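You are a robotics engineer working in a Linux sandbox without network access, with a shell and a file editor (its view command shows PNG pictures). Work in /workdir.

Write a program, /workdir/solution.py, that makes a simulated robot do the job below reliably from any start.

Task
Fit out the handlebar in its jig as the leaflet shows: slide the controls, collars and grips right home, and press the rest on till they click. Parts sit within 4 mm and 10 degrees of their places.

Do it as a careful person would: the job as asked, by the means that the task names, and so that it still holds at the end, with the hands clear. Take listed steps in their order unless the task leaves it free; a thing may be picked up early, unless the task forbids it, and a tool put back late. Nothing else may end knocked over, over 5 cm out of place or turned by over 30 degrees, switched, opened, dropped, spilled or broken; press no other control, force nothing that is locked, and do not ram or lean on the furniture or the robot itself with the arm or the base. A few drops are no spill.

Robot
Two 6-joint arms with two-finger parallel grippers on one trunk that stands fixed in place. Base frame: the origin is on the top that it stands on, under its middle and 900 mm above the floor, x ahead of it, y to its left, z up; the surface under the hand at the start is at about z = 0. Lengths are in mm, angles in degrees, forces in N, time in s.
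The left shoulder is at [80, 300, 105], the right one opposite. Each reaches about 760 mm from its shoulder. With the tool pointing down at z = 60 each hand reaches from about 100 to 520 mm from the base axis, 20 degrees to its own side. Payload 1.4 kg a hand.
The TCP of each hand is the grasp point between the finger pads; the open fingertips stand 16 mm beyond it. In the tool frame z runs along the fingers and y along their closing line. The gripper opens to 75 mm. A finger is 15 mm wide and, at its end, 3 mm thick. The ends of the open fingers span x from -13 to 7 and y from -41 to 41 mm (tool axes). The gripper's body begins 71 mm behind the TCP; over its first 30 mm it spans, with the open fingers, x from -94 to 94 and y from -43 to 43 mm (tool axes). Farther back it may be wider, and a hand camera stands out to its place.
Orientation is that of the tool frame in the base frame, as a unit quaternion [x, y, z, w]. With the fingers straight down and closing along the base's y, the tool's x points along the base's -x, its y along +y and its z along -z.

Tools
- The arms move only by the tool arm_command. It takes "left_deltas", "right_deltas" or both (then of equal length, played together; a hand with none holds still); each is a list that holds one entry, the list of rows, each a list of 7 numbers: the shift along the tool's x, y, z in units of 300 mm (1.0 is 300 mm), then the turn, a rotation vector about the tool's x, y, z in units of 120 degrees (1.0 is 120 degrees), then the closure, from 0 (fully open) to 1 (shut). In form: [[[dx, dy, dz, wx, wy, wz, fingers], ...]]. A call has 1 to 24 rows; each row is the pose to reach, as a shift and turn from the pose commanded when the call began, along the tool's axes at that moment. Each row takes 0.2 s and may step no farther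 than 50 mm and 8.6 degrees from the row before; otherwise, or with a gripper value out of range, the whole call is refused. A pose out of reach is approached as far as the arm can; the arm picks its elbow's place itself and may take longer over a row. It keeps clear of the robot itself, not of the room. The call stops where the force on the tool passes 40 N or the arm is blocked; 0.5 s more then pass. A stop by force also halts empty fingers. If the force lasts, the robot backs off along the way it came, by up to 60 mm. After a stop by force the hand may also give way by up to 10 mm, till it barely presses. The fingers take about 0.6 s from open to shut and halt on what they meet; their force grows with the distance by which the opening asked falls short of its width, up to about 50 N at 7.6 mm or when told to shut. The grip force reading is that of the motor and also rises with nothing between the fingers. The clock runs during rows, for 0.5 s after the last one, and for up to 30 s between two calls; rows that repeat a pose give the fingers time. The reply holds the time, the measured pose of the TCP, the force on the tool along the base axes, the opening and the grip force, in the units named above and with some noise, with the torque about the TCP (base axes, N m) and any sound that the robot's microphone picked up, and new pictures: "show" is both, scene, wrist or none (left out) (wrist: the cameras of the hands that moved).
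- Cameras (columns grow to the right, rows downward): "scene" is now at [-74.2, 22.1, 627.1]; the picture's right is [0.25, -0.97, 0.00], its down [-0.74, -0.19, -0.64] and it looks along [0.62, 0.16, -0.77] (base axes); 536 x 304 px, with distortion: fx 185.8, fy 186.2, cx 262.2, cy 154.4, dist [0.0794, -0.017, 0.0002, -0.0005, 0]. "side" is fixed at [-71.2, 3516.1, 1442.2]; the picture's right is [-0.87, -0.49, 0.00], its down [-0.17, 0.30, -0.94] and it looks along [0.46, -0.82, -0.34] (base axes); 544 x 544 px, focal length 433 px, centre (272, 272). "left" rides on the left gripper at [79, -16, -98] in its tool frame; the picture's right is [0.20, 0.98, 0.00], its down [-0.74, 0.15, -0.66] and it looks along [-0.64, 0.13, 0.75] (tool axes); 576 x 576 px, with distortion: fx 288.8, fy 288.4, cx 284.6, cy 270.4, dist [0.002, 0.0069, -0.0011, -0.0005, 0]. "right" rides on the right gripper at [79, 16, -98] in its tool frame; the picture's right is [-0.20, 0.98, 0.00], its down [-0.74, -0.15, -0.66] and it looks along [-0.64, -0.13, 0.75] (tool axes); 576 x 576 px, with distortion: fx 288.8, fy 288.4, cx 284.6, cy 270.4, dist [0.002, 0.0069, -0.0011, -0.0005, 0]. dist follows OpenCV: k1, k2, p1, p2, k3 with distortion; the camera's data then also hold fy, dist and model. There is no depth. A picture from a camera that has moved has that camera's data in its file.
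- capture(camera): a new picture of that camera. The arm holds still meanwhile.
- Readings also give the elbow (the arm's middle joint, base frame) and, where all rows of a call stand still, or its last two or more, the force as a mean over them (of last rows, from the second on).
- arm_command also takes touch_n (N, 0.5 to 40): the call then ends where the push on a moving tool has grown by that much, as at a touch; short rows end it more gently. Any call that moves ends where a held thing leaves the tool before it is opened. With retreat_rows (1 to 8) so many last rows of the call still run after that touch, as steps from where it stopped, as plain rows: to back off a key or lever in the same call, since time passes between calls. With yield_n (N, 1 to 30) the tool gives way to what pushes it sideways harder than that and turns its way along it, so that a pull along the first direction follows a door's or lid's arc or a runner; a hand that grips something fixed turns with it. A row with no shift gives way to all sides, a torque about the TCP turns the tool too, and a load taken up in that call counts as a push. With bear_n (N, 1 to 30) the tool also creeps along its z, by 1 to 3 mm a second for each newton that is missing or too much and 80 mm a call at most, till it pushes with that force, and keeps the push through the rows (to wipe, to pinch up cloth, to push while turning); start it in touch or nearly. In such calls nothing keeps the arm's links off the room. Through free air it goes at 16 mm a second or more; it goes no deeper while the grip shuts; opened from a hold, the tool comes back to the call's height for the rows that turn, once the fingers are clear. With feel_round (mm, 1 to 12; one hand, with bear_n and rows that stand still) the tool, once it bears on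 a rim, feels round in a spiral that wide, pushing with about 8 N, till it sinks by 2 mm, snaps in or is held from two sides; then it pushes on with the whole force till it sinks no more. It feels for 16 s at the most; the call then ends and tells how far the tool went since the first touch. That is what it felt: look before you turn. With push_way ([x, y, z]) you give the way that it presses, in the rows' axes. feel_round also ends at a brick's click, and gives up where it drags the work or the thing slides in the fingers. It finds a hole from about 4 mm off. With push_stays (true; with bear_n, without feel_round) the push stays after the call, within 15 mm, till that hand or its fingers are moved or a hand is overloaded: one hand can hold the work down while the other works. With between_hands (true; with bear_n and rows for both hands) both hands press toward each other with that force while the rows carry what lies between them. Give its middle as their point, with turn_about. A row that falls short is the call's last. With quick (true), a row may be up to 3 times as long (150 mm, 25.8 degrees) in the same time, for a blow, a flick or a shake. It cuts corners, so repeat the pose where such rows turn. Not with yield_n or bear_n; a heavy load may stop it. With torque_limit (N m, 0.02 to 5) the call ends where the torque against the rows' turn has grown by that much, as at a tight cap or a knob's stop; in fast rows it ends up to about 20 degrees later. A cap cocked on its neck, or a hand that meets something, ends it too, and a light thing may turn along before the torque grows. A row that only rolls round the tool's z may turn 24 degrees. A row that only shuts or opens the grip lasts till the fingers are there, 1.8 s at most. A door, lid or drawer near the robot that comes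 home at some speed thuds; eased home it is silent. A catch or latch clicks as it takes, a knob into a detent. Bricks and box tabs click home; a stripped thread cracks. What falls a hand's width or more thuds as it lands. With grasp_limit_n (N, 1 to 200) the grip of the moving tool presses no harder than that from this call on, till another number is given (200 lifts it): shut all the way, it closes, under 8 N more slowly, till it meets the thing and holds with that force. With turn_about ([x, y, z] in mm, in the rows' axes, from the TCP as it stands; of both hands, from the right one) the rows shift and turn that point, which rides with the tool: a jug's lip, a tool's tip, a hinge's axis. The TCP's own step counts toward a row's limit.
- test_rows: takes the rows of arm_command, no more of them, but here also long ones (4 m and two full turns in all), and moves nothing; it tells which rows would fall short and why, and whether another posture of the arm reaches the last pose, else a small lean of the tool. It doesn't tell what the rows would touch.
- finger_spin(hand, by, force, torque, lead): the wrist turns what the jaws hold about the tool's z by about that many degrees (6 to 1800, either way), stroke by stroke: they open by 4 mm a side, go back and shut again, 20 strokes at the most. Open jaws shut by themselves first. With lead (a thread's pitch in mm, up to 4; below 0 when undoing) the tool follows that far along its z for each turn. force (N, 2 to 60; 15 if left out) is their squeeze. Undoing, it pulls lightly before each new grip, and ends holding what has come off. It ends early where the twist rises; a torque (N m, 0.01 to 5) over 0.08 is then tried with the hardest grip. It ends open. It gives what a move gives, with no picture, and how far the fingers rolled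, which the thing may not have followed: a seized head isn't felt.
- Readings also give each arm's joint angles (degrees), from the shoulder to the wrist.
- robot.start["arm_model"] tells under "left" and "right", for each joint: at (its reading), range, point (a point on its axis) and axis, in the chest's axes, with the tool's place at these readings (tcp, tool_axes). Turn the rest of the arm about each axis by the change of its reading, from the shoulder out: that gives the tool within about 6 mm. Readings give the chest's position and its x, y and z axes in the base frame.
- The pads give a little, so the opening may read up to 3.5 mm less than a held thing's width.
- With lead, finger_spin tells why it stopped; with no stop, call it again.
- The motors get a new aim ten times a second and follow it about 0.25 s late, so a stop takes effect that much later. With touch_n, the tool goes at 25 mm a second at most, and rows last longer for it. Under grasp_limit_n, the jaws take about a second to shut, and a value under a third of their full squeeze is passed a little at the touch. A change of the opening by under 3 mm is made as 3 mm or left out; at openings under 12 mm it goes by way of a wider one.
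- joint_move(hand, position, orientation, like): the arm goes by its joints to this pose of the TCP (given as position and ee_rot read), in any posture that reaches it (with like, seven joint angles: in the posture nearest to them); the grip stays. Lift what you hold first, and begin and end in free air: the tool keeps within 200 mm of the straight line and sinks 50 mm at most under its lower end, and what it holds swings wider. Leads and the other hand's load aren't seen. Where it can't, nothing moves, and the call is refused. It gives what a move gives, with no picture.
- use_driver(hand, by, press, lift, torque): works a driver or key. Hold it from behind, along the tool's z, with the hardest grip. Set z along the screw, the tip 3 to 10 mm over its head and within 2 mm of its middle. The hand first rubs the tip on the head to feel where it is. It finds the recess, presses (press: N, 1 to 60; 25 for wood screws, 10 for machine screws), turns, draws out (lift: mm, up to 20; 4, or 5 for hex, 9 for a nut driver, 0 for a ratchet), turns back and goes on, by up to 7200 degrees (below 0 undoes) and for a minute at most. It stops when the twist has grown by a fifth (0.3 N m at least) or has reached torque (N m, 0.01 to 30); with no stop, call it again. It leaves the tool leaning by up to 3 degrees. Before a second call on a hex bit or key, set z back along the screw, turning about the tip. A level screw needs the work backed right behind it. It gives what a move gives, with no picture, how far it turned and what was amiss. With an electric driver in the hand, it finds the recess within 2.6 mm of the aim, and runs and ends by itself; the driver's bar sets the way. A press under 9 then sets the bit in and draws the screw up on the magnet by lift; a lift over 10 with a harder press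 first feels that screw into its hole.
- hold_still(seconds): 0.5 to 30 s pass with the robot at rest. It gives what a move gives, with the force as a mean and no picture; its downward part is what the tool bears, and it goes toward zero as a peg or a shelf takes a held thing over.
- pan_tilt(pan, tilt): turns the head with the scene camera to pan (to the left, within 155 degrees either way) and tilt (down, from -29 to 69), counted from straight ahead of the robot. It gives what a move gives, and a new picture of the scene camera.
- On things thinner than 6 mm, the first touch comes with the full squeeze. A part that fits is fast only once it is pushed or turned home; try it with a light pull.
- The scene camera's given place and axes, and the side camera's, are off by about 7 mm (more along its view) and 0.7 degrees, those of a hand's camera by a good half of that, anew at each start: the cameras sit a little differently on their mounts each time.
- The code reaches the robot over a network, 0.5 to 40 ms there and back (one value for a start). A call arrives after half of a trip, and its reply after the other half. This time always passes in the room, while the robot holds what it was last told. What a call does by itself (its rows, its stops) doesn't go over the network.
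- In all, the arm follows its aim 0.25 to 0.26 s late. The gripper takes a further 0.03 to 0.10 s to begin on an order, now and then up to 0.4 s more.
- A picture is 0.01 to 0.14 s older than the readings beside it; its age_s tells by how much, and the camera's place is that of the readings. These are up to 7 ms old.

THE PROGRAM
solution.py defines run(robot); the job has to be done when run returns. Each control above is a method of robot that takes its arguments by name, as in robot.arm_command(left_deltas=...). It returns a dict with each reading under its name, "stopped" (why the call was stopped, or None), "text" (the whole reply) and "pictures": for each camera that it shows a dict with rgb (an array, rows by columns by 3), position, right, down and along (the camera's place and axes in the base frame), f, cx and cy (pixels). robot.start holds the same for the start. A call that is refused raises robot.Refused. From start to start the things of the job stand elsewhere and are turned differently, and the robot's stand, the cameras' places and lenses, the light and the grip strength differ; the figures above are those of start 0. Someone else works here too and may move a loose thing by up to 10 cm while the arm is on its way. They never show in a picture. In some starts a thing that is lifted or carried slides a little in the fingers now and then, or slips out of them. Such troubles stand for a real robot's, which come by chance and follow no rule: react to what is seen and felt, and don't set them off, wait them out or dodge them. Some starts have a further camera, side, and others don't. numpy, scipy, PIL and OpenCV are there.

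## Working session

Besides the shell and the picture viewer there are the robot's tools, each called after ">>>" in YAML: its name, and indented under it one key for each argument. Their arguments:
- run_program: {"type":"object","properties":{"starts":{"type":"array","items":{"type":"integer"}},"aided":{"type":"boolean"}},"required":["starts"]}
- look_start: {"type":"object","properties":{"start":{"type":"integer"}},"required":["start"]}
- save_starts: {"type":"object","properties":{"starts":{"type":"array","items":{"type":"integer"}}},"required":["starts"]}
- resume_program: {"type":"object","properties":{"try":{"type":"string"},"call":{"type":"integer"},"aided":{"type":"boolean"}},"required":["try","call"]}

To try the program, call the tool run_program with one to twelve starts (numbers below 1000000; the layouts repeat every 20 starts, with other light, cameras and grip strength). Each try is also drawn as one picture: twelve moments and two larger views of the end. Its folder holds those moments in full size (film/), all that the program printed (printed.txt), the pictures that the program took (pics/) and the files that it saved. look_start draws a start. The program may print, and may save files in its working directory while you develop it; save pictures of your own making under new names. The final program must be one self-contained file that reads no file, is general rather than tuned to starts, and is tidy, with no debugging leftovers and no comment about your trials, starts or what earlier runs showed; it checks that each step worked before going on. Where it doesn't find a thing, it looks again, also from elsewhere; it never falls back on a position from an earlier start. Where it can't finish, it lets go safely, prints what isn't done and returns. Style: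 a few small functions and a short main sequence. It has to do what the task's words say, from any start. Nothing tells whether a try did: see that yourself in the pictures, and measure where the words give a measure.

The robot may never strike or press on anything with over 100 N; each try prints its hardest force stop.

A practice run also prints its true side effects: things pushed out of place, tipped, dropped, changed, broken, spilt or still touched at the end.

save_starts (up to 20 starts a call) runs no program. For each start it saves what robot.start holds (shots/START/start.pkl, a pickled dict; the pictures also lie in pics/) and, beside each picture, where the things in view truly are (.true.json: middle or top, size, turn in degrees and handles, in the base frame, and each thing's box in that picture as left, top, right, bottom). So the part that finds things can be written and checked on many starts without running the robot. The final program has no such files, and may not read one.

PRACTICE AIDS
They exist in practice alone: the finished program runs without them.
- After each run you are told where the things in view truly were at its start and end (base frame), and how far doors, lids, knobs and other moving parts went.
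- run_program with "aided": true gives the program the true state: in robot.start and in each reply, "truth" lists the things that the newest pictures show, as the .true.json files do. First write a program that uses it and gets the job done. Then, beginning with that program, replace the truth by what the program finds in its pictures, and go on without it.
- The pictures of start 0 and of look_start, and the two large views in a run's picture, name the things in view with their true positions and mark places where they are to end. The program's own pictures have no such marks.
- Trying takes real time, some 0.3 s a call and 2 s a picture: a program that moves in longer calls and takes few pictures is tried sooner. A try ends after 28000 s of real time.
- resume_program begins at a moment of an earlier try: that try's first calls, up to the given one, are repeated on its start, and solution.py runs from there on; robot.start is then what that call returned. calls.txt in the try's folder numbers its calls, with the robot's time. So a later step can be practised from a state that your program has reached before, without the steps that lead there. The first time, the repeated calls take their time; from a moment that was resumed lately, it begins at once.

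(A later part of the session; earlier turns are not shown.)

```bash
cd /workdir; cat src/a_geometry.py src/b_things.py
```

```text
"""Fits out the handlebar in the leaflet's order.

The world frame is the jig's: origin in the middle of the bar, y along it to the left, z up. Poses are
4 x 4 matrices, lengths are in mm. Things are found by colour in the hand cameras' pictures and then
measured by fitting their outlines; the jig serves as the target that corrects the arms' readings.
"""
from contextlib import suppress

import cv2
import numpy as np
from scipy.spatial import cKDTree
from scipy.spatial.transform import Rotation

inv, norm = np.linalg.inv, np.linalg.norm
UP = np.array([0.0, 0.0, 1.0])
RANDOM = np.random.default_rng(0)


# ---------------------------------------------------------------- poses

def pose(p=(0, 0, 0), R=np.eye(3)):
    T = np.eye(4)
    T[:3, :3], T[:3, 3] = R, p
    return T


def twist(v):
    """The pose of a shift and a rotation vector."""
    return pose(v[:3], cv2.Rodrigues(np.array(v[3:], float))[0])


def between(A, B):
    """Shift and rotation vector that lead from pose A to pose B, in A's axes."""
    T = inv(A) @ B
    return np.r_[T[:3, 3], Rotation.from_matrix(T[:3, :3]).as_rotvec()]


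def turn(axis, degrees):
    return twist(np.r_[0, 0, 0, np.eye(3)["xyz".index(axis)] * np.radians(degrees)])


def heading(T):
    return np.degrees(np.arctan2(T[1, 0], T[0, 0]))


def shifted(T, by):
    return pose(by) @ T


def carry(T, points):
    return np.asarray(points) @ T[:3, :3].T + T[:3, 3]


def unit(v):
    return v / (norm(v, axis=-1, keepdims=True) + 1e-12)


def doubt(mm, degrees):
    """Covariance of a pose from the spreads of its shift and its turn."""
    return np.diag(np.r_[np.ones(3) * mm, np.ones(3) * np.radians(degrees)] ** 2)


def pointing(yaw, lean, roll=0):
    """Fingers down with the camera toward the robot, then leant to the camera's side and turned."""
    return turn("z", yaw) @ turn("x", roll) @ turn("y", 180 - lean)


# ---------------------------------------------------------------- shapes

def loft(outlines, at=(0, 0, 0), axis="z"):
    """A solid through stacked outlines: its quads, its edges and the two quads that meet at each edge."""
    P = np.roll(np.array(outlines, float), "zxy".index(axis), axis=2) + at
    Q = np.roll(P, -1, axis=1)
    quads = np.stack([P[:-1], Q[:-1], Q[1:], P[1:]], 2)
    n = np.arange(quads[..., 0, 0].size).reshape(quads.shape[:2])
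    edges = np.r_[np.stack([P[1:-1], Q[1:-1]], 2), np.stack([P[:-1], P[1:]], 2)]
    sides = np.r_[np.stack([n[:-1], n[1:]], 2), np.stack([np.roll(n, 1, 1), n], 2)]
    return quads.reshape(-1, 4, 3), edges.reshape(-1, 2, 3), sides.reshape(-1, 2)


def lathe(profile, at=(0, 0, 0), axis="z", start=0.0, n=28):
    """A round solid from (radius, height) pairs; a start angle leaves a flat on it."""
    a = np.linspace(start, 2 * np.pi - start, n, endpoint=start > 0)
    return loft([np.c_[r * np.cos(a), r * np.sin(a), np.full(n, h)] for r, h in profile], at, axis)


def oblong(profile, at=(0, 0, 0)):
    """A solid from (half length, half width, height) triples."""
    return loft([[(a, b, h), (-a, b, h), (-a, -b, h), (a, -b, h)] for a, b, h in profile], at)


def box(x0, x1, half, z0, z1, y=0):
    a = (x1 - x0) / 2
    return oblong([(0, 0, z0), (a, half, z0), (a, half, z1), (0, 0, z1)], (x0 + a, y, 0))


def rounded_box(x0, x1, half, z0, z1, r):
    bend = np.radians([0, 30, 60, 90])
    a = np.concatenate([bend + k * np.pi / 2 for k in range(4)])
    corners = np.repeat([(1, 1), (-1, 1), (-1, -1), (1, -1)], 4, axis=0) * ((x1 - x0) / 2 - r, half - r)
    levels = [(0, 0, z0)] + [(1, r * np.sin(b), z0 + r - r * np.cos(b)) for b in bend]
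    levels += [(1, r * np.cos(b), z1 - r + r * np.sin(b)) for b in bend] + [(0, 0, z1)]
    return loft([np.c_[k * corners + s * np.c_[np.cos(a), np.sin(a)], np.full(16, h)] for k, s, h in levels],
                ((x0 + x1) / 2, 0, 0))


def tube(outer, inner, half, flat=np.inf):
    """A tube along y, whose bore may have a flat at its top."""
    a = np.arange(28) * np.pi / 14
    skin, bore = (np.c_[np.minimum(r * np.cos(a), top), r * np.sin(a)] for r, top in ((outer, np.inf), (inner, flat)))
    stations = (bore, -half), (skin, -half), (skin, half), (bore, half), (bore, -half), (skin, -half)
    return loft([np.c_[outline, np.full(28, y)] for outline, y in stations], axis="y")


def dome(r, z0, z1, top):
    return [(0, z0), (r, z0)] + [(r * np.cos(a), z1 + (top - z1) * np.sin(a)) for a in np.linspace(0, np.pi / 2, 7)]


def rod(path, r):
    """A round rod along level points (x, y, z) that run in y."""
    a = np.arange(12) * np.pi / 6
    stations = [(path[0], 0)] + [(p, r) for p in path] + [(path[-1], 0)]
    return loft([np.c_[z + s * np.cos(a), x + s * np.sin(a), np.full(12, y)] for (x, y, z), s in stations], axis="y")


def dotted(quads):
    """Points about 3 mm apart all over the quads."""
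    def dots(a, b, c, d):
        s, t = (np.linspace(0, 1, 2 + int(max(norm(u), norm(v)) / 3)) for u, v in ((b - a, c - d), (d - a, c - b)))
        s, t = s[:, None, None], t[:, None]
        return ((a + s * (b - a)) * (1 - t) + (d + s * (c - d)) * t).reshape(-1, 3)
    points = np.concatenate([dots(*quad) for quad in quads])
    return points[np.unique(np.round(points / 2.5), axis=0, return_index=True)[1]]


class Shape:
    """Solids that form one rigid thing."""

    def __init__(self, *solids):
        starts = np.cumsum([0] + [len(solid[0]) for solid in solids])
        self.quads = np.concatenate([solid[0] for solid in solids])
        self.edges = np.concatenate([solid[1] for solid in solids])
        self.sides = np.concatenate([solid[2] + start for solid, start in zip(solids, starts)])
        self.normals = unit(np.cross(self.quads[:, 2] - self.quads[:, 0], self.quads[:, 3] - self.quads[:, 1]))
        self.real = (norm(self.normals[self.sides], axis=2) > 0.5).all(1)
        self.real &= norm(self.edges[:, 0] - self.edges[:, 1], axis=1) > 1e-6
        self.sharp = self.normals[self.sides].prod(1).sum(1) < 0.8
        self.skin, self.skins = dotted(self.quads), [dotted(solid[0]) for solid in solids]

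    def facing(self, eye):
        return ((eye - self.quads[:, 0]) * self.normals).sum(1) > 1e-6

    def outline(self, eye, step):
        """Points on the rims and sharp edges that face the eye, step radians apart, with their directions."""
        front = self.facing(eye)[self.sides]
        shown = self.real & ((front[:, 0] != front[:, 1]) | (self.sharp & front.all(1)))
        a, b = self.edges[shown, 0], self.edges[shown, 1]
        length = np.cumsum(np.r_[0, norm(unit(a - eye) - unit(b - eye), axis=1)])
        t = np.interp(np.arange(step / 2, length[-1], step), length, np.arange(len(length)))
        a, b, t = a[t.astype(int)], b[t.astype(int)], t[:, None] % 1
        near = t * norm(a - eye, axis=1, keepdims=True) / norm(b - eye, axis=1, keepdims=True)
        return a + near / (1 - t + near) * (b - a), unit(b - a)


def hidden(points, blockers):
    """Which points lie behind one of the blockers (shape, pose), all in the camera's axes."""
    out, rays = np.zeros(len(points), bool), unit(points)
    for shape, T in blockers:
        front = shape.facing(inv(T)[:3, 3])
        quads, normals = carry(T, shape.quads[front]), shape.normals[front] @ T[:3, :3].T
        middle = unit(quads.sum((0, 1)))
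        cone = (unit(quads) @ middle).min(initial=1)
        near = np.flatnonzero(~out & ((rays @ middle >= cone) | (cone < 0.1)))
        behind = points[near] @ normals.T < (normals * quads[:, 0]).sum(1) - 0.15
        for k in range(4):
            behind &= points[near] @ np.cross(quads[:, k], quads[:, (k + 1) % 4]).T <= 0
        out[near] = behind.any(1)
    return out


# ---------------------------------------------------------------- the hand, the jig and the parts

def finger(side):
    sections = [(-69, 0, 0, 3, 0), (-69, -94, 6.3, 3, 27), (-58, -90, 6.3, 3, 26), (-45, -60.3, 6.3, 3.1, 19),
                (-10.3, -28.6, 6.3, 0.8, 6.7), (16, -5.4, 6.7, -0.1, 2.6), (16, 0, 0, 1, 0)]
    return Shape(loft([[(x1, side * (gap + thick), z), (x0, side * (gap + thick), z), (x0, side * gap, z),
                        (x1, side * gap, z)][::side] for z, x0, x1, gap, thick in sections]))


FINGERS = {side: finger(side) for side in (1, -1)}
PALM = Shape(box(-94, 8, 50, -101, -62), lathe([(0, -210), (38, -210), (38, -101), (0, -101)], (-44, 0, 0)))
CAMERA = Shape(box(-13, 13, 13, -24, 2))
FINGERTIP, WRIST = pose((0.6, 0, 16)), np.array([-44, 0, -166])


def fingers(opening):
    return [(shape, pose((0, side * opening / 2, 0))) for side, shape in FINGERS.items()]


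def hand(opening):
    return fingers(opening) + [(PALM, np.eye(4))]


MAT = -82.0          # height of the mat under the bar
TABLE = -94.0        # height of the table that the mat's board and the robot stand on
AHEAD = 178.0        # foot of the leaflet, which leans back by 1 in 5
LEAFLET = -250, 170  # its right and its left edge
TUBE_END = 208.0     # end of the bar's tube, out of which a tapered plug stands
BAR_END = 210.0
RIM = 5.2            # height of the rims round the sockets

JIG = Shape(
    rounded_box(-51.5, 42, 34, -19.3, 12, 2),
    rounded_box(42, 82, 54, -9.5, -4.5, 1.5),
    lathe([(0, -TUBE_END), (11, -TUBE_END), (11, TUBE_END), (0, TUBE_END)], axis="y", start=np.arccos(8.5 / 11)),
    lathe([(0, -BAR_END), (8.1, -BAR_END), (9.3, -TUBE_END)], axis="y"),
    lathe([(9.3, TUBE_END), (8.1, BAR_END), (0, BAR_END)], axis="y"),
    lathe([(0, -56), (15, -56), (15, -34)], axis="y"),
    lathe([(15, 34), (15, 56), (0, 56)], axis="y"),
    oblong([(28.1, 23.1, 12), (28.1, 23.1, 16.3), (25.9, 20.9, 16.3), (25.9, 20.9, 12)], (6, 0, 0)),
    oblong([(10.2, 10.2, -4.5), (10.2, 10.2, 0.3), (7.8, 7.8, 0.3), (7.8, 7.8, -4.5)], (67, 0, 0)),
    lathe([(9.7, 12), (9.7, 16.3), (7.8, 16.3), (7.8, 12)], (-40, 0, 0)),
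    *[lathe([(9.7, -4.5), (9.7, -0.6), (7.7, -0.6), (7.7, -4.5)], (66.8, y, 0)) for y in (42, -42)],
    *[box(-0.3, 12.3, 1.1, 11, 12.2, y) for y in (-6, -2, 2, 6)])

BAR_DOTS = np.array([(0, side * y, 8.5) for side in (1, -1) for y in range(65, 205, 27)])
JIG_COLOURS = [(BAR_DOTS, (1.05, 1.05, 1.1)),
               (np.r_[BAR_DOTS[::2] + (24, 0, 0), BAR_DOTS[1::2] - (24, 0, 8)], (0.53, 0.67, 0.75)),
               (np.array([(x, y, 12) for x in (-45, -20, 5, 30) for y in (-28, 28)]), (0.56, 0.59, 0.64))]


def rubber(width):
    """A grip that the fingers have squashed to this width."""
    quads, edges, sides = tube(16.3, 12.6, 50)
    scale = (np.clip(width / 32.4, 0.7, 1), 1, 1)
    return Shape((quads * scale, edges * scale, sides))


RING, FOOT = tube(15.7, 12.1, 8.8, flat=9.7), box(-7.6, 7.6, 7.6, -25.6, -14.5)
SWITCH = Shape(RING, FOOT, box(-24.1, -12.9, 8.4, -3.1, 13.6), box(-24, -13.9, 5.7, 13.6, 18.5))
BELL = Shape(lathe(dome(18.6, 18.8, 23.7, 34.5)), RING, FOOT, box(-26.8, -10, 3.9, 11.8, 14.6))
THROTTLE = Shape(RING, FOOT, box(-35.3, -14.5, 8.6, -8.3, -3.8))
BRAKE = Shape(rod([(37.3, 4.6, 1.6), (45.2, 31.4, 1.6), (40.1, 71.2, 1.6), (42.1, 104, 1.6)], 4.6),
              RING, box(14.5, 41.9, 7.5, -5.1, 4.6), FOOT)
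COLLAR = Shape(tube(15.7, 11.9, 4.8))
GRIP = rubber(32.4)
CAP = Shape(lathe([(0, 0), (12.7, 0), (12.7, -7), (15.7, -7), (15.7, 5.7), (13.8, 7), (0, 7)], axis="y"))
DISPLAY = Shape(box(-19.9, -13.7, 15.3, 13, 13.8), box(-24.7, 24.7, 19.9, 0, 13.7), box(-21.7, 21.7, 16.8, 13, 13.75))
COVER = Shape(oblong([(29, 24.2, 16.1), (29, 24.2, 0), (31.9, 26.9, 0), (31.9, 26.9, 16.5), (23, 18.1, 16.5),
                      (23, 18.1, 16.1), (29, 24.2, 16.1), (29, 24.2, 0)]))
KEY = Shape(lathe([(0, 0), (6.8, 0), (6.8, 13.2), (5.4, 14.6), (0, 14.6)]))
LAMP = Shape(lathe([(0, -16), (11.2, -16), (15.8, -12), (15.8, 14.9), (13.2, 16), (0, 16)], axis="x"),
             box(-6.8, 6.8, 6.8, -23, -14))
SIGNAL = Shape(lathe(dome(9.9, 5.8, 16.3, 23.3)), lathe([(0, 0), (6.2, 0), (6.2, 5.8)]))


class Part:
    """A part with the colours of its first solids, its place, its height over the mat, and the holds that it allows."""

    def __init__(self, name, shape, colours, home, height, holds):
        self.name, self.shape, self.colours, self.home, self.holds = name, shape, colours, home, holds
        self.lying = pose((0, 0, MAT + height))
        self.on_bar = norm(home[[0, 2], 3]) < 1
        self.way = np.array([0, -np.sign(home[1, 3]), 0]) if self.on_bar else -UP
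        self.entry = TUBE_END - abs(home[1, 3]) - shape.skin[:, 1].min() if self.on_bar else RIM
        along = self.way @ home[:3, :3]
        self.nose = along * (shape.skin @ along).max()
        self.soft, self.round, self.clicks = shape is GRIP, shape in (KEY, SIGNAL), shape is CAP or not self.on_bar
        self.pose, self.taken_at, self.tries, self.heard, self.fitted = None, None, 0, 0, False

    def unsure(self, mm, degrees):
        """Covariance of its pose where it rests; the brake lever's weight tips it."""
        height, tilt = (2.5, 3) if self.pose is not None and self.engaged() else (1, 0.7)
        return doubt((mm, mm, height), (tilt, tilt + 5 * (self.shape is BRAKE), degrees))

    def levelled(self):
        """Its pose with the scatter of the measurement taken out, where it is in its fitting or on the mat."""
        if self.engaged():
            return self.before_home(self.shortfall())
        if self.pose[2, 3] > self.lying[2, 3] + 20:
            return self.pose
        return pose((*self.pose[:2, 3], 0)) @ turn("z", 0 if self.round else heading(self.pose)) @ self.lying

    def before_home(self, distance):
        return shifted(self.home, -self.way * distance)

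    def shortfall(self):
        """How far it still has to go along its way."""
        return (self.home[:3, 3] - self.pose[:3, 3]) @ self.way

    def engaged(self):
        """Whether it is on the bar or in its socket."""
        return self.shortfall() < self.entry - 2 and norm(np.cross(self.pose[:3, 3] - self.home[:3, 3], self.way)) < 5

    def seated(self):
        return norm(self.pose[:3, 3] - self.home[:3, 3]) < 4

    def choices(self):
        """The ways to take it; once it only lacks its click, the ways to set the shut fingers against its back."""
        if not (self.clicks and self.engaged()):
            return self.holds
        if self.on_bar:
            return holds((0, 14, 0), 0, [0], [15], -30) + holds((0, 14, 0), 0, [180], [15], 30)
        return holds((0, 0, self.shape.skin[:, 2].max() + 4), 0, range(0, 360, 45), [10, 0])


def holds(tip, width, yaws, leans, roll=0):
    """Poses of the tool in a part's frame, with the widths held, best first."""
    return [(pose(tip) @ pointing(yaw, lean, roll) @ inv(FINGERTIP), width) for lean in leans for yaw in yaws]


def leaflet():
    """The parts in the leaflet's order."""
    def pair(name, shape, colours, y, hold):
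        return [Part(f"{side} {name}", shape, colours, turn("z", yaw) @ pose((0, y, 0)), 16, hold)
                for side, yaw in (("right", 180), ("left", 0))]
    leans, round_about, iron, steel = (10, 20, 0, 30), range(0, 360, 30), (0.38, 0.4, 0.43), (0.64, 0.66, 0.7)
    return [
        Part("light switch", SWITCH, [(0.17, 0.36, 0.58)], pose((0, -65, 0)), 26,
             holds((-4.2, 0, -6), 39.8, [90], [20, 25, 30], 2)),
        Part("bell", BELL, [(0.72, 0.61, 0.3)], pose((0, 65, 0)), 26, holds((0, 0, 19), 37.2, [-90], [15])),
        Part("throttle", THROTTLE, [(0.68, 0.14, 0.09)], pose((0, -83, 0)), 26,
             holds((-10, 0, -12), 51.4, [90], [38])),
        Part("brake lever", BRAKE, [(0.8, 0.82, 0.85), iron, steel], pose((0, 83, 0)), 26,
             holds((13.1, -1, -4), 58.2, [-90], [36, 34])),
        *pair("collar", COLLAR, [(0.14, 0.48, 0.29)], 97, holds((0, 2, -3.5), 31.4, [-90], [30, 20, 10])),
        *pair("grip", GRIP, [(0.62, 0.39, 0.21)], 152, holds((0, 0, -7), 32.6, [-90], [20])),
        *pair("end cap", CAP, [(0.54, 0.13, 0.08)], BAR_END, holds((0, 3.5, -4.5), 31.4, [-90], [30, 24, 18])),
        Part("display", DISPLAY, [(0.48, 0.91, 0.63)], pose((6, 0, 12)), 0,
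             holds((0, 0, 9), 49.6, [-90, 90], leans) + holds((0, 0, 9), 39.8, [0, 180], leans)),
        Part("cover", COVER, [(0.99, 0.62, 0.43)], pose((6, 0, 12)), 0,
             holds((0, 0, 7), 53.8, [0, 180], leans) + holds((0, 0, 7), 63.8, [-90, 90], leans)),
        Part("key", KEY, [(0.31, 0.62, 0.45)], pose((-40, 0, 12)), 0, holds((0, 0, 9.5), 13.6, round_about, [20, 10])),
        Part("lamp", LAMP, [(0.16, 0.17, 0.18)], pose((67, 0, 18.5)), 23,
             holds((0, 0, -5), 32, [-90, 90], leans) + holds((0, 0, -6), 31.6, [0, 180], leans)),
        *[Part(f"{side} signal", SIGNAL, [(0.92, 0.74, 0.37)], pose((66.8, y, -4.5)), 0,
               holds((0, 0, 10), 19.2, round_about, leans)) for side, y in (("right", -42), ("left", 42))]]


def steps(parts):
    """The parts one by one, but the end caps together: pressed against each other, they don't push the jig along.

    The brake lever droops in the play of its ring while the rest is fitted, so it is set straight once more.
    """
    caps, brake = ([part for part in parts if part.shape is shape] for shape in (CAP, BRAKE))
    return [caps if part in caps else [part] for part in parts if part is not caps[1]] + [brake]
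```

```bash
cd /workdir; cat src/c_picture.py src/d_arm.py
```

```text
# ---------------------------------------------------------------- pictures

class Picture:
    """An undistorted picture of a hand camera. Poses and points are in the camera's axes."""

    def __init__(self, shot):
        self.f = np.array([shot["f"], shot.get("fy", shot["f"])])
        self.centre = np.array([shot["cx"], shot["cy"]]) - 0.5
        self.size = shot["rgb"].shape[1::-1]
        K = np.array([[self.f[0], 0, self.centre[0]], [0, self.f[1], self.centre[1]], [0, 0, 1]])
        maps = cv2.initUndistortRectifyMap(K, np.array(shot.get("dist", np.zeros(5))), None, K, self.size, cv2.CV_32FC1)
        self.rgb = cv2.remap(shot["rgb"], *maps, cv2.INTER_CUBIC, borderMode=cv2.BORDER_REPLICATE)
        tone = cv2.GaussianBlur(np.sqrt(self.rgb.astype(np.float32) + 10), (0, 0), 0.7)
        self.gx, self.gy = cv2.Scharr(tone, -1, 1, 0) / 32, cv2.Scharr(tone, -1, 0, 1) / 32
        xx, yy, xy = (self.gx ** 2).sum(2), (self.gy ** 2).sum(2), (self.gx * self.gy).sum(2)
        grain = np.dstack([xx - yy, 2 * xy]) / (xx + yy + 0.1)[..., None]
        self.grain = {blur: cv2.GaussianBlur(grain, (0, 0), blur) for blur in (4, 2, 1)}

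    def project(self, points):
        return points[..., :2] / np.maximum(points[..., 2:], 1e-3) * self.f + self.centre

    def likeness(self, colour, width):
        """How like the colour each pixel is, in patches up to this width. The brightest grey is taken for white."""
        rgb, colour = cv2.GaussianBlur(self.rgb.astype(np.float32), (0, 0), 1) + 8, np.float32(colour)
        rgb /= rgb[rgb.min(2) >= np.percentile(rgb.min(2), 85)].mean(0)
        value = rgb.max(2)
        tint = ((rgb / value[..., None] - colour / colour.max()) ** 2).sum(2)
        like = np.exp(-tint / 0.07 - np.log(value / colour.max()) ** 2 / 0.3)
        return cv2.morphologyEx(like, cv2.MORPH_TOPHAT, np.ones((width, width)))

    def uncovered(self, blockers):
        """1 for each pixel that shows none of the blockers, else 0."""
        mask = np.ones(self.size[::-1], np.float32)
        for shape, T in blockers:
            quads = carry(T, shape.quads[shape.facing(inv(T)[:3, 3])])
            for quad in np.int32(self.project(quads[(quads[..., 2] > 5).all(1)]).round()):
                cv2.fillConvexPoly(mask, quad, 0)
        return mask

    def visible(self, group, T, others):
        """Outline points of a group of (shape, pose) at T that are in plain view, with the edges' normals."""
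        placed, found = [(shape, T @ at) for shape, at in group], []
        for shape, at in placed:
            points, ways = shape.outline(inv(at)[:3, 3], 3.5 / self.f[0])
            found.append(np.c_[carry(at, points), ways @ at[:3, :3].T])
        found = np.concatenate(found)
        pixels = self.project(found[:, :3])
        found = found[(found[:, 2] > 30) & ((pixels > 5) & (pixels < np.subtract(self.size, 6))).all(1)]
        points, ways = np.hsplit(found[~hidden(found[:, :3], placed + others)], 2)
        along = unit(ways[:, :2] * points[:, 2:] - points[:, :2] * ways[:, 2:])
        return carry(inv(T), points), np.c_[-along[:, 1], along[:, 0]]

    def slopes(self, points, normals, T):
        """How many pixels each point moves along its normal as T shifts and turns."""
        seen = carry(T, points)
        slope = normals * self.f / seen[:, 2:]
        slope = np.c_[slope, -(slope * seen[:, :2]).sum(1) / seen[:, 2]] @ T[:3, :3]
        return np.c_[slope, np.cross(points, slope)]

    def search(self, points, normals, T, spread):
        """The pose within the spread round T at which most points fall on edges of their own direction."""
        keep, root = slice(None, None, 1 + len(points) // 200), np.linalg.cholesky(spread)
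        points, (a, b), J = points[keep], normals[keep].T, self.slopes(points, normals, T)[keep] @ root
        moves = np.concatenate([np.tile(np.eye(3)[:, None], (1, len(points), 1)), np.cross(np.eye(3)[:, None], points)])
        moves, best = root.T @ (moves @ T[:3, :3].T).reshape(6, -1), np.zeros((1, 6))
        for blur, jitter, share in ((4, 30, 1.1), (4, 4, 0.5), (2, 2, 0.5), (2, 1, 0.5), (1, 0.7, 0.5), (1, 0.4, 0.5)):
            steps = np.linalg.cholesky(inv(np.eye(6) / share ** 2 + J.T @ J / len(J) / jitter ** 2))
            tries = np.r_[best, best[RANDOM.integers(len(best), size=1000)] + RANDOM.normal(size=(1000, 6)) @ steps.T]
            pixels = self.project(np.float32(carry(T, points) + (tries @ moves).reshape(len(tries), -1, 3)))
            grain = cv2.remap(self.grain[blur], np.float32(pixels), None, cv2.INTER_LINEAR)
            score = (grain[..., 0] * (a * a - b * b) + grain[..., 1] * 2 * a * b).mean(1) - 0.003 * (tries ** 2).sum(1)
            best = tries[np.argsort(-score)[:60]]
        return T @ twist(root @ best[0])

    def nearest_edges(self, pixels, normals, reach):
        """How far along each normal the likeliest edge lies, and its strength."""
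        steps = np.arange(-np.ceil(reach) - 1, np.ceil(reach) + 1.5)
        places = (pixels[:, None] + steps[:, None] * normals[:, None]).astype(np.float32)
        gx, gy = (cv2.remap(g, places, None, cv2.INTER_LINEAR) for g in (self.gx, self.gy))
        a, b = normals.T[..., None, None]
        strength = np.maximum(norm(gx * a + gy * b, axis=2) - norm(gx * b - gy * a, axis=2), 0)
        before, here, after = strength[:, :-2], strength[:, 1:-1], strength[:, 2:]
        offset = steps[1:-1] + np.clip((before - after) / np.minimum(2 * (before - 2 * here + after), -1e-9), -1, 1)
        merit = ((here >= before) & (here > after)) * np.sqrt(here) * np.exp(-(offset / reach) ** 2)
        best = np.arange(len(pixels)), merit.argmax(1)
        return offset[best], here[best] * (merit[best] > 0)

    def fit(self, group, guess, spread, others):
        """Pose of a rigid group, its covariance, and the share of its outline that the picture bears out."""
        T, prior = guess, inv(spread)
        for stage, reach in enumerate((None, 4, 3, 2, 2, 1.5, 1.5)):
            if stage in (0, 1, 4):
                points, normals = self.visible(group, T, others)
                if len(points) < 12:
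                    return guess, spread, 0.0
            if reach is None:
                T = self.search(points, normals, T, spread)
                continue
            pixels = self.project(carry(T, points))
            offset, strength = self.nearest_edges(pixels, normals, reach)
            for _ in range(3):
                miss = offset + ((pixels - self.project(carry(T, points))) * normals).sum(1)
                J = self.slopes(points, normals, T)
                weight = np.minimum(strength / 0.3, 1) / (1 + (3 * miss / reach) ** 2) / 2
                information = prior + J.T @ (J * weight[:, None])
                T = T @ twist(np.linalg.solve(information, J.T @ (weight * miss) + prior @ between(T, guess)))
        return T, inv(information), np.mean((abs(miss) < 1) & (strength > 0.1))


# ---------------------------------------------------------------- arms

JOINTS = [0, 1, 3, 4, 5, 6]
STIFFNESS = np.repeat([80e3, 10e3], 3)                   # of the joints, in N mm a radian
PLAY = np.radians([0.3, 0.3, 0.3, 0.5, 0.5, 0.7])        # what a joint's reading is off by from move to move
OPEN = 75.0


class Setback(Exception):
    """A step did not work."""


def friction(q):
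    """How far friction keeps each joint behind its aim; the shoulder's grows with its load."""
    return np.radians([0.35, 0.85 + 0.75 * np.sin(q[1]), 0.9, 0.75, 0.78, 0.75])


def gape(width, more):
    """The opening that clears a thing of this width; fingers that only push stay shut."""
    return min(width + more, OPEN) if width else 0


class Arm:
    """An arm whose flaws (place of its foot, joint offsets, play) are learnt from its pictures of the jig."""

    def __init__(self, robot, side):
        self.robot, self.side, self.outward = robot, side, 1 if side == "left" else -1
        model = robot.start["arm_model"][side]
        self.rest, self.limits = np.radians(model["at"])[JOINTS], np.radians(model["range"])[JOINTS]
        pivots = np.array(model["point"])[JOINTS]
        self.axes, self.pivots = unit(np.array(model["axis"])[JOINTS]), pivots - pivots[0]
        self.tcp = pose(model["tcp"] - pivots[0], Rotation.from_matrix(np.transpose(model["tool_axes"])).as_matrix())
        self.foot = pose(pivots[0] + robot.start["chest position"])
        self.base, self.located = pose((-280, 0, TABLE)), False
        self.flaws = np.zeros(18)
        self.spread = np.diag(np.r_[30, 30, 12, np.radians([0.7, 0.7, 5] + [2] * 6), PLAY] ** 2)
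        self.q, self.aim, self.lag, self.sag = self.rest, self.rest, np.zeros(6), np.zeros(6)
        self.asked, self.work, self.held, self.hold, self.width = OPEN, None, None, np.eye(4), 0
        self.note(robot.start)
        self.mount = self.find_mount(robot.start["pictures"][side])

    def note(self, reply):
        """Takes over the readings; the play of each joint that has moved is unknown again."""
        q = np.radians(reply[self.side + "_joint angles"])[JOINTS]
        self.read = pose(reply[self.side + "_position"], Rotation.from_quat(reply[self.side + "_ee_rot"]).as_matrix())
        kept = np.r_[np.ones(12), np.exp(-abs(q - self.q) / np.radians(6))]
        self.flaws *= kept
        self.spread = self.spread * np.outer(kept, kept) + np.diag((1.02 - kept ** 2) * np.r_[np.zeros(12), PLAY] ** 2)
        self.spread[:6, :6] += doubt(0.1, 0.01)
        self.q, self.opening, self.force = q, reply[self.side + "_opening"], np.array(reply[self.side + "_force"])

    def find_mount(self, shot):
        """Where the camera truly sits on the tool, from how it sees the fingers."""
        stated = pose(shot["position"], Rotation.from_matrix(np.c_[shot["right"], shot["down"], shot["along"]]).as_matrix())
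        guess = inv(stated) @ self.read
        beyond = [(Shape(box(-110, 20, 90, -101, -50)), guess)]
        return inv(Picture(shot).fit(fingers(self.opening), guess, doubt(4, 0.3), beyond)[0])

    def chain(self, q):
        """The tool's pose from the foot at these joint angles, and its Jacobian in the tool's axes."""
        T, axes, pivots = np.eye(4), [], []
        for axis, pivot, angle in zip(self.axes, self.pivots, q - self.rest):
            axes.append(T[:3, :3] @ axis)
            pivots.append(carry(T, pivot))
            R = cv2.Rodrigues(axis * angle)[0]
            T = T @ pose(pivot - R @ pivot, R)
        T = T @ self.tcp
        return T, np.c_[np.cross(axes, T[:3, 3] - pivots) @ T[:3, :3], axes @ T[:3, :3]].T

    def tool(self, q=None, flaws=None):
        """Where the tool truly is at these readings."""
        q, flaws = self.q if q is None else q, self.flaws if flaws is None else flaws
        return self.base @ self.foot @ twist(flaws[:6]) @ self.chain(q + flaws[6:12] + flaws[12:])[0]

    def joints(self, goal, near=None):
        """The readings at which the tool is at the goal; at a joint's limit it gives up its turn first."""
        offsets, goal = self.flaws[6:12] + self.flaws[12:], inv(self.base @ self.foot @ twist(self.flaws[:6])) @ goal
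        q = np.array([self.axes[0, 2] * np.arctan2(goal[1, 3], goal[0, 3]), 0.4, 1.8, 0.9, 1.57, 0]) if near is None else near
        weight, (low, high) = np.repeat([1, 20], 3), self.limits.T + [[0.02], [-0.02]]
        for _ in range(30):
            T, J = self.chain(q + offsets)
            J, miss = J * weight[:, None], between(T, goal) * weight
            step = np.linalg.solve(J.T @ J + np.eye(6), J.T @ miss)
            J[:, ((q <= low) & (step < 0)) | ((q >= high) & (step > 0))] = 0
            step = np.linalg.solve(J.T @ J + np.eye(6), J.T @ miss)
            q = np.clip(q + step * min(1, 0.4 / (abs(step).max() + 1e-9)), low, high)
            if abs(step).max() < 1e-3:
                break
        return q

    def leeway(self, goal, force=np.zeros(3)):
        """Degrees left to the nearest joint limit with the tool pushing at the goal; below 0 if it is out of reach."""
        q = self.joints(goal)
        miss, aims = between(self.tool(q), goal), np.array([q, q + self.load(q, force)])
        return np.degrees(np.min([aims - self.limits[:, 0], self.limits[:, 1] - aims]) - norm(miss[3:])) - norm(miss[:3])

    def line(self, first, last):
        """Joint angles from first to last that take the tool along a straight line and turn it evenly."""
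        start, goal = self.tool(first), self.tool(last)
        way, path = between(start, goal), []
        for share in np.linspace(0, 1, 2 + int(norm(way[:3]) / 12 + abs(last - first).max() / 0.15)):
            q = first + share * (last - first)
            T = start @ twist(share * way)
            path.append(self.joints(T if norm(way[3:]) < 0.3 else pose(T[:3, 3], self.tool(q)[:3, :3]), q))
        return path

    def load(self, q, force):
        """How far the aims must lie beyond the joints for the held part, or the fingertips, to push with this force."""
        force = force @ self.tool(q)[:3, :3]
        point = (self.hold if self.held else FINGERTIP)[:3, 3]
        return self.chain(q)[1].T @ np.r_[force, np.cross(point, force)] / STIFFNESS

    def course(self, path, pace, force=np.zeros(3), shake=0.0):
        """Aims, one for each row, that lead through the joint angles of the path at pace mm a row.

        Each lies ahead by what friction and the push take. A fading shake at the end frees the joints of friction.
        """
        q, aims, paces, band = self.q, [self.aim], [], friction(path[-1])
        for goal, speed in zip(path, np.broadcast_to(pace, len(path))):
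            load = self.sag + self.load(goal, force)
            for there in np.linspace(q, goal, 2 + int(abs(goal - q).max() / 0.03))[1:]:
                self.lag, q = np.clip(self.lag + 20 * (there - q), -band, band), there
                aims.append(q + load + self.lag)
                paces.append(speed)
        poses = [self.chain(aim)[0] for aim in aims]
        steps = np.array([between(A, B) for A, B in zip(poses, poses[1:])])
        cost = np.maximum(norm(steps[:, :3], axis=1) / paces, norm(steps[:, 3:], axis=1) / 0.12)
        cost = np.cumsum(np.r_[0, cost + 1e-6])
        marks = np.linspace(0, cost[-1], 2 + int(cost[-1]))[1:]
        aims = list(np.transpose([np.interp(marks, cost, column) for column in np.transpose(aims)]))
        if shake:
            swings = np.linspace(shake, 0.85, 6) * np.tile([1, -1], 3)
            aims += [q + load + swing * band * [1, 1, -1, 1, 1, 1] for swing in swings.repeat(2)] + [q + load]
            self.lag = np.zeros(6)
        return np.clip(aims, *self.limits.T)

    def rows(self, aims):
        start, scale = self.chain(self.aim)[0], np.repeat([300, np.radians(120)], 3)
        return [[*map(float, between(start, self.chain(aim)[0]) / scale), 1 - self.asked / OPEN] for aim in aims]

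    def follow(self, path, pace, shake=0.0):
        """Moves through free air, and learns from where the joints come to rest how far they hang."""
        play({self: self.course(path, pace, shake=shake)}, wait=3)
        miss, band = self.aim - self.q - self.sag, friction(self.q) * (0.1 if shake else 1.3)
        self.lag = np.clip(miss, -band, band)
        miss = miss - self.lag
        if abs(miss).max() > np.radians(1.5):
            self.stand()
        else:
            self.sag = np.clip(self.sag + np.clip(0.7 * miss, -0.005, 0.005), -0.015, 0.015)
        if abs(miss).max() > np.radians(3):
            raise Setback("the hand met something on its way")

    def way_to(self, goal):
        return self.line(self.q, self.joints(goal, self.q))

    def move(self, goal, pace=8, shake=0.0):
        self.follow(self.way_to(goal), pace, shake)

    def stand(self):
        """Sets the aims on the joints as they stand, since a stop leaves them at a pose that isn't told."""
        self.aim, self.lag, T = self.q, np.zeros(6), self.read
        with suppress(self.robot.Refused):
            take_in([self], self.robot.joint_move(hand=self.side, position=T[:3, 3].tolist(),
                                                  orientation=Rotation.from_matrix(T[:3, :3]).as_quat().tolist()))

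    def grip(self, opening):
        self.asked = opening
        play({self: [self.aim]}, wait=2)

    def release(self):
        """Opens the fingers with no push left on them, so that the hand stays where it is."""
        self.stand()
        self.held = None
        self.grip(gape(self.width, 10))
        self.stand()

    def learn(self, picture, group, others, moved):
        """Fits the group, which stands in the world but may have moved a little, and corrects the flaws by it."""
        def view(flaws):
            return inv(self.tool(flaws=flaws) @ self.mount)
        guess = view(self.flaws)
        J = np.transpose([between(guess, view(self.flaws + 1e-4 * e)) / 1e-4 for e in np.eye(18)])
        before = self.spread + moved * np.pad(doubt(5, 0.8), (0, 12))
        spread = J @ before @ J.T
        T, left, quality = picture.fit(group, guess, spread, others)
        if quality > 0.5:
            gain = before @ J.T @ inv(spread)
            for _ in range(3):
                self.flaws = self.flaws + gain @ between(view(self.flaws), T)
            self.spread = before - gain @ (spread - left) @ gain.T
        return quality


def take_in(arms, reply):
    """Notes the readings of the arms that moved, and puts clicks and pops down to the parts that they work on."""
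    sounds = str(reply.get("heard"))
    for arm in arms:
        arm.note(reply)
        if arm.work:
            arm.work.heard += (sounds.count("snap") - sounds.count("pop")) / len(arms)


def play(courses, wait=0, **options):
    """Takes one arm or both through their aims and then waits so many rows."""
    count, robot = max(map(len, courses.values())) + wait, next(iter(courses)).robot
    for first in range(0, count, 24):
        aims = {arm: [course[min(i, len(course) - 1)] for i in range(first, min(first + 24, count))]
                for arm, course in courses.items()}
        try:
            reply = robot.arm_command(**{arm.side + "_deltas": [arm.rows(aims[arm])] for arm in courses}, **options)
        except robot.Refused as refusal:
            raise Setback(f"a move was refused ({refusal})")
        take_in(courses, reply)
        for arm in courses:
            arm.aim = aims[arm][-1]
            if reply["stopped"] or "out of reach" in reply["text"]:
                arm.stand()
        if reply["stopped"]:
            raise Setback("the hand was stopped")
    return reply
```

```bash
cd /workdir; cat src/e_looking.py src/g_main.py
```

```text
# ---------------------------------------------------------------- looking

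FIELD = np.dstack(np.mgrid[-110:170:4, -440:440:4])      # where things are looked for


def scenery(parts, but=None):
    return [(JIG, np.eye(4))] + [(part.shape, part.pose) for part in parts if part.pose is not None and part is not but]


class View(Picture):
    """A new picture of an arm's camera, with the camera's pose in the world."""

    def __init__(self, arm):
        super().__init__(play({arm: [arm.aim]}, wait=1, show="wrist")["pictures"][arm.side])
        self.camera = arm.tool() @ arm.mount
        self.hand = [(shape, inv(arm.mount) @ T) for shape, T in hand(arm.opening)]

    def blockers(self, things):
        return self.hand + [(shape, inv(self.camera) @ T) for shape, T in things]

    def shown(self, shape, T, things):
        """How much of the outline of a shape at T is in plain view."""
        return len(self.visible([(shape, np.eye(4))], inv(self.camera) @ T, self.blockers(things))[0])

    def measure(self, shape, guess, spread, things):
        """The pose of a shape near the guess, and how well the picture bears it out."""
        T, _, quality = self.fit([(shape, np.eye(4))], inv(self.camera) @ guess, spread, self.blockers(things))
        return self.camera @ T, quality


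def coverage(views, maps, points, yaws):
    """For each yaw and each place of the field, the mean of the views' maps (value, weight) at the points."""
    votes = np.zeros((len(yaws), *FIELD.shape[:2], 2), np.float32)
    for point in points:
        level, plane = np.dstack([FIELD, np.full(FIELD.shape[:2], point[2])]), 0
        for view, values in zip(views, maps):
            seen = carry(inv(view.camera), level).astype(np.float32)
            weight = (seen[..., 2:] > 30) / (1 + (seen[..., 2:] / 300) ** 4) / len(points)
            plane = plane + weight * cv2.remap(values, view.project(seen).astype(np.float32), None, cv2.INTER_LINEAR)
        for layer, yaw in zip(votes, yaws):
            layer += np.roll(plane, -np.int32(np.round(carry(turn("z", yaw), point)[:2] / 4)), (0, 1))
    return votes[..., 0] / (votes[..., 1] + 0.3)


def spot(views, colours, width, lying, yaws, things, count):
    """Scores and poses at which a thing's coloured points fall best on their colours; the first yaw is the likeliest."""
    masks = [view.uncovered(view.blockers(things)) for view in views]
    apart = abs((yaws[:, None] - yaws + 180) % 360 - 180)
    score, found = (1 - apart[0] / 600)[:, None, None], []
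    for points, colour in colours:
        maps = [np.dstack([view.likeness(colour, width) * mask, mask]) for view, mask in zip(views, masks)]
        score = score * coverage(views, maps, carry(lying, points), yaws) ** (1 / len(colours))
    for _ in range(count):
        k, i, j = np.unravel_index(score.argmax(), score.shape)
        found.append((score[k, i, j], pose((*FIELD[i, j], 0)) @ turn("z", yaws[k]) @ lying))
        score[apart[k] <= 30, max(i - 4, 0):i + 5, max(j - 4, 0):j + 5] = 0
    return found


def find_jig(arm, view):
    """Moves the world's origin to the jig, if the picture shows it."""
    yaws = np.array(sorted(range(-40, 41, 4), key=abs))
    fits = [view.measure(JIG, T, doubt(10, 3), []) for _, T in spot([view], JIG_COLOURS, 301, np.eye(4), yaws, [], 4)]
    T, quality = max(fits, key=lambda fit: fit[1])
    if quality > 0.55 and view.shown(JIG, T, []) > 300:
        origin = pose((*T[:2, 3], 0)) @ turn("z", heading(T))
        arm.base, arm.located = inv(origin) @ arm.base, True


def find(part, views, parts, turned):
    """Looks for the part on the mat, by its colours and then by its outline. Returns whether it is there."""
    things, best, part.pose = scenery(parts, part), 0, None
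    yaws = heading(part.home) + turned + np.array(sorted(range(-90, 91, 15), key=abs))
    colours = [(skin[RANDOM.choice(len(skin), 24)], colour) for skin, colour in zip(part.shape.skins, part.colours)]
    width = 2 * max(int(np.ptp(part.shape.skins[0], axis=0).min()), 8) + 5
    for score, guess in spot(views, colours, width, part.lying, yaws, things, 30):
        if score < max(0.12, 1.1 * best):
            break
        nearest = sorted(views, key=lambda view: -view.shown(part.shape, guess, things))[:3]
        fits = [view.measure(part.shape, guess, part.unsure(5, 10), things) for view in nearest]
        weights = np.array([quality ** 4 + 1e-6 for _, quality in fits])
        quality = np.average([quality for _, quality in fits], weights=weights)
        merit = score * quality ** 2 * (0.3 if part.on_bar and guess[1, 3] * part.way[1] > 60 else 1)
        if quality > 0.5 and merit > best:
            part.pose, best = guess @ twist(np.average([between(guess, T) for T, _ in fits], 0, weights)), merit
    return part.pose is not None


def see_jig(arm, view, parts):
    """Corrects the arm's flaws by the view, if it shows enough of the jig."""
    jig, *others = scenery(parts)
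    if view.shown(*jig, others) > 120 and arm.learn(view, [jig], view.blockers(others), 0) < 0.5:
        arm.learn(view, [jig], view.blockers(others), 1)
    view.camera = arm.tool() @ arm.mount


def see_held(arm, view, parts):
    """Corrects the hold on the part in the hand, in which it may have slid. Its size tells little of its distance."""
    def measured(mm, degrees):
        spread = doubt(mm, degrees / (4 if part.round else 1)) - 0.95 * mm ** 2 * np.outer(ray, ray)
        return view.measure(rubber(arm.opening) if part.soft else part.shape, guess, spread, scenery(parts, part))
    part, guess = arm.held, arm.tool() @ arm.hold
    ray = np.r_[unit(carry(inv(guess), view.camera[:3, 3])), 0, 0, 0]
    near, far = measured(1.2, 1.5), measured(5, 8)
    T, quality = far if far[1] > near[1] + 0.2 else near
    if arm.opening < arm.width - 8 or (part.soft and quality < 0.3):
        arm.held, part.pose = None, part.pose if part.engaged() else None
        raise Setback(f"the {part.name} slipped out of the fingers")
    part.pose = T if quality > 0.45 else guess
    arm.hold = inv(arm.tool()) @ part.pose


def look(arm, parts):
    """Takes a view and learns from it where the hand and the part in it are."""
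    view = View(arm)
    if arm.held:
        arm.held.pose = arm.tool() @ arm.hold
    see_jig(arm, view, parts)
    if arm.held:
        see_held(arm, view, parts)
    return view


def see_part(arm, part, guess, spread, parts):
    """Takes a view and measures a part that is not in the hand. Returns whether it is near the guess."""
    T, quality = look(arm, parts).measure(part.shape, guess, spread, scenery(parts, part))
    if quality > 0.45:
        part.pose = T
    return quality > 0.45


# ---------------------------------------------------------------- the job

def hand_for(part, arms):
    """The arm that holds the part, else the one at its end of the bar, else the one on whose side it lies."""
    side = -part.way[1] if part.on_bar else carry(inv(arms[0].base), part.pose[:3, 3])[1]
    return max(arms, key=lambda arm: (arm.held is part, arm.outward * side))


def recover(arm, parts):
    """Frees the hand after a setback. It keeps hold of a part, and stays where that part is already on."""
    arm.stand()
    if arm.held:
        with suppress(Setback):
            look(arm, parts)
    if not arm.held:
        arm.grip(max(arm.asked, gape(arm.width, 10)))
    if not (arm.held and arm.held.engaged()):
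        withdraw(arm)


def persist(arms, step, parts):
    """Does one step, and after a setback goes on from how things stand. Returns whether it is done."""
    team = []
    for _ in range(6):
        try:
            for arm in team:
                recover(arm, parts)
            if any(part.pose is None for part in step):
                park(arms, parts)
                survey([arm for arm in arms if not arm.held], parts)
            if any(part.pose is None for part in step):
                print(f"The {step[0].name} is not to be found.")
                return False
            team = [hand_for(part, arms) for part in step]
            park([arm for arm in arms if arm not in team], parts)
            fit(team, step, parts)
            return True
        except Setback as setback:
            print(f"Setback: {setback}.")
    return False


def put_away(arm, parts):
    """Frees the hand of a part that could not be fitted: it stays on the jig, or goes back to where it lay."""
    recover(arm, parts)
    if arm.held and not arm.held.engaged():
        travel(arm, shifted(arm.held.taken_at, UP * HOVER) @ inv(arm.hold), parts)
        align(arm, shifted(arm.held.taken_at, UP * 15), parts)
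        arm.move(arm.held.taken_at @ inv(arm.hold), pace=4)
    if arm.held:
        arm.release()
        withdraw(arm)


def run(robot):
    arms, parts = [Arm(robot, side) for side in ("right", "left")], leaflet()
    try:
        survey(arms, parts)
        if not all(persist(arms, step, parts) for step in steps(parts)):
            for arm in arms:
                put_away(arm, parts)
        park(arms, parts)
    except Setback as setback:
        print(f"Giving up: {setback}.")
    missing = [part.name for part in parts if not part.fitted]
    print("Not fitted: " + ", ".join(missing) if missing else "All parts are fitted.")
```

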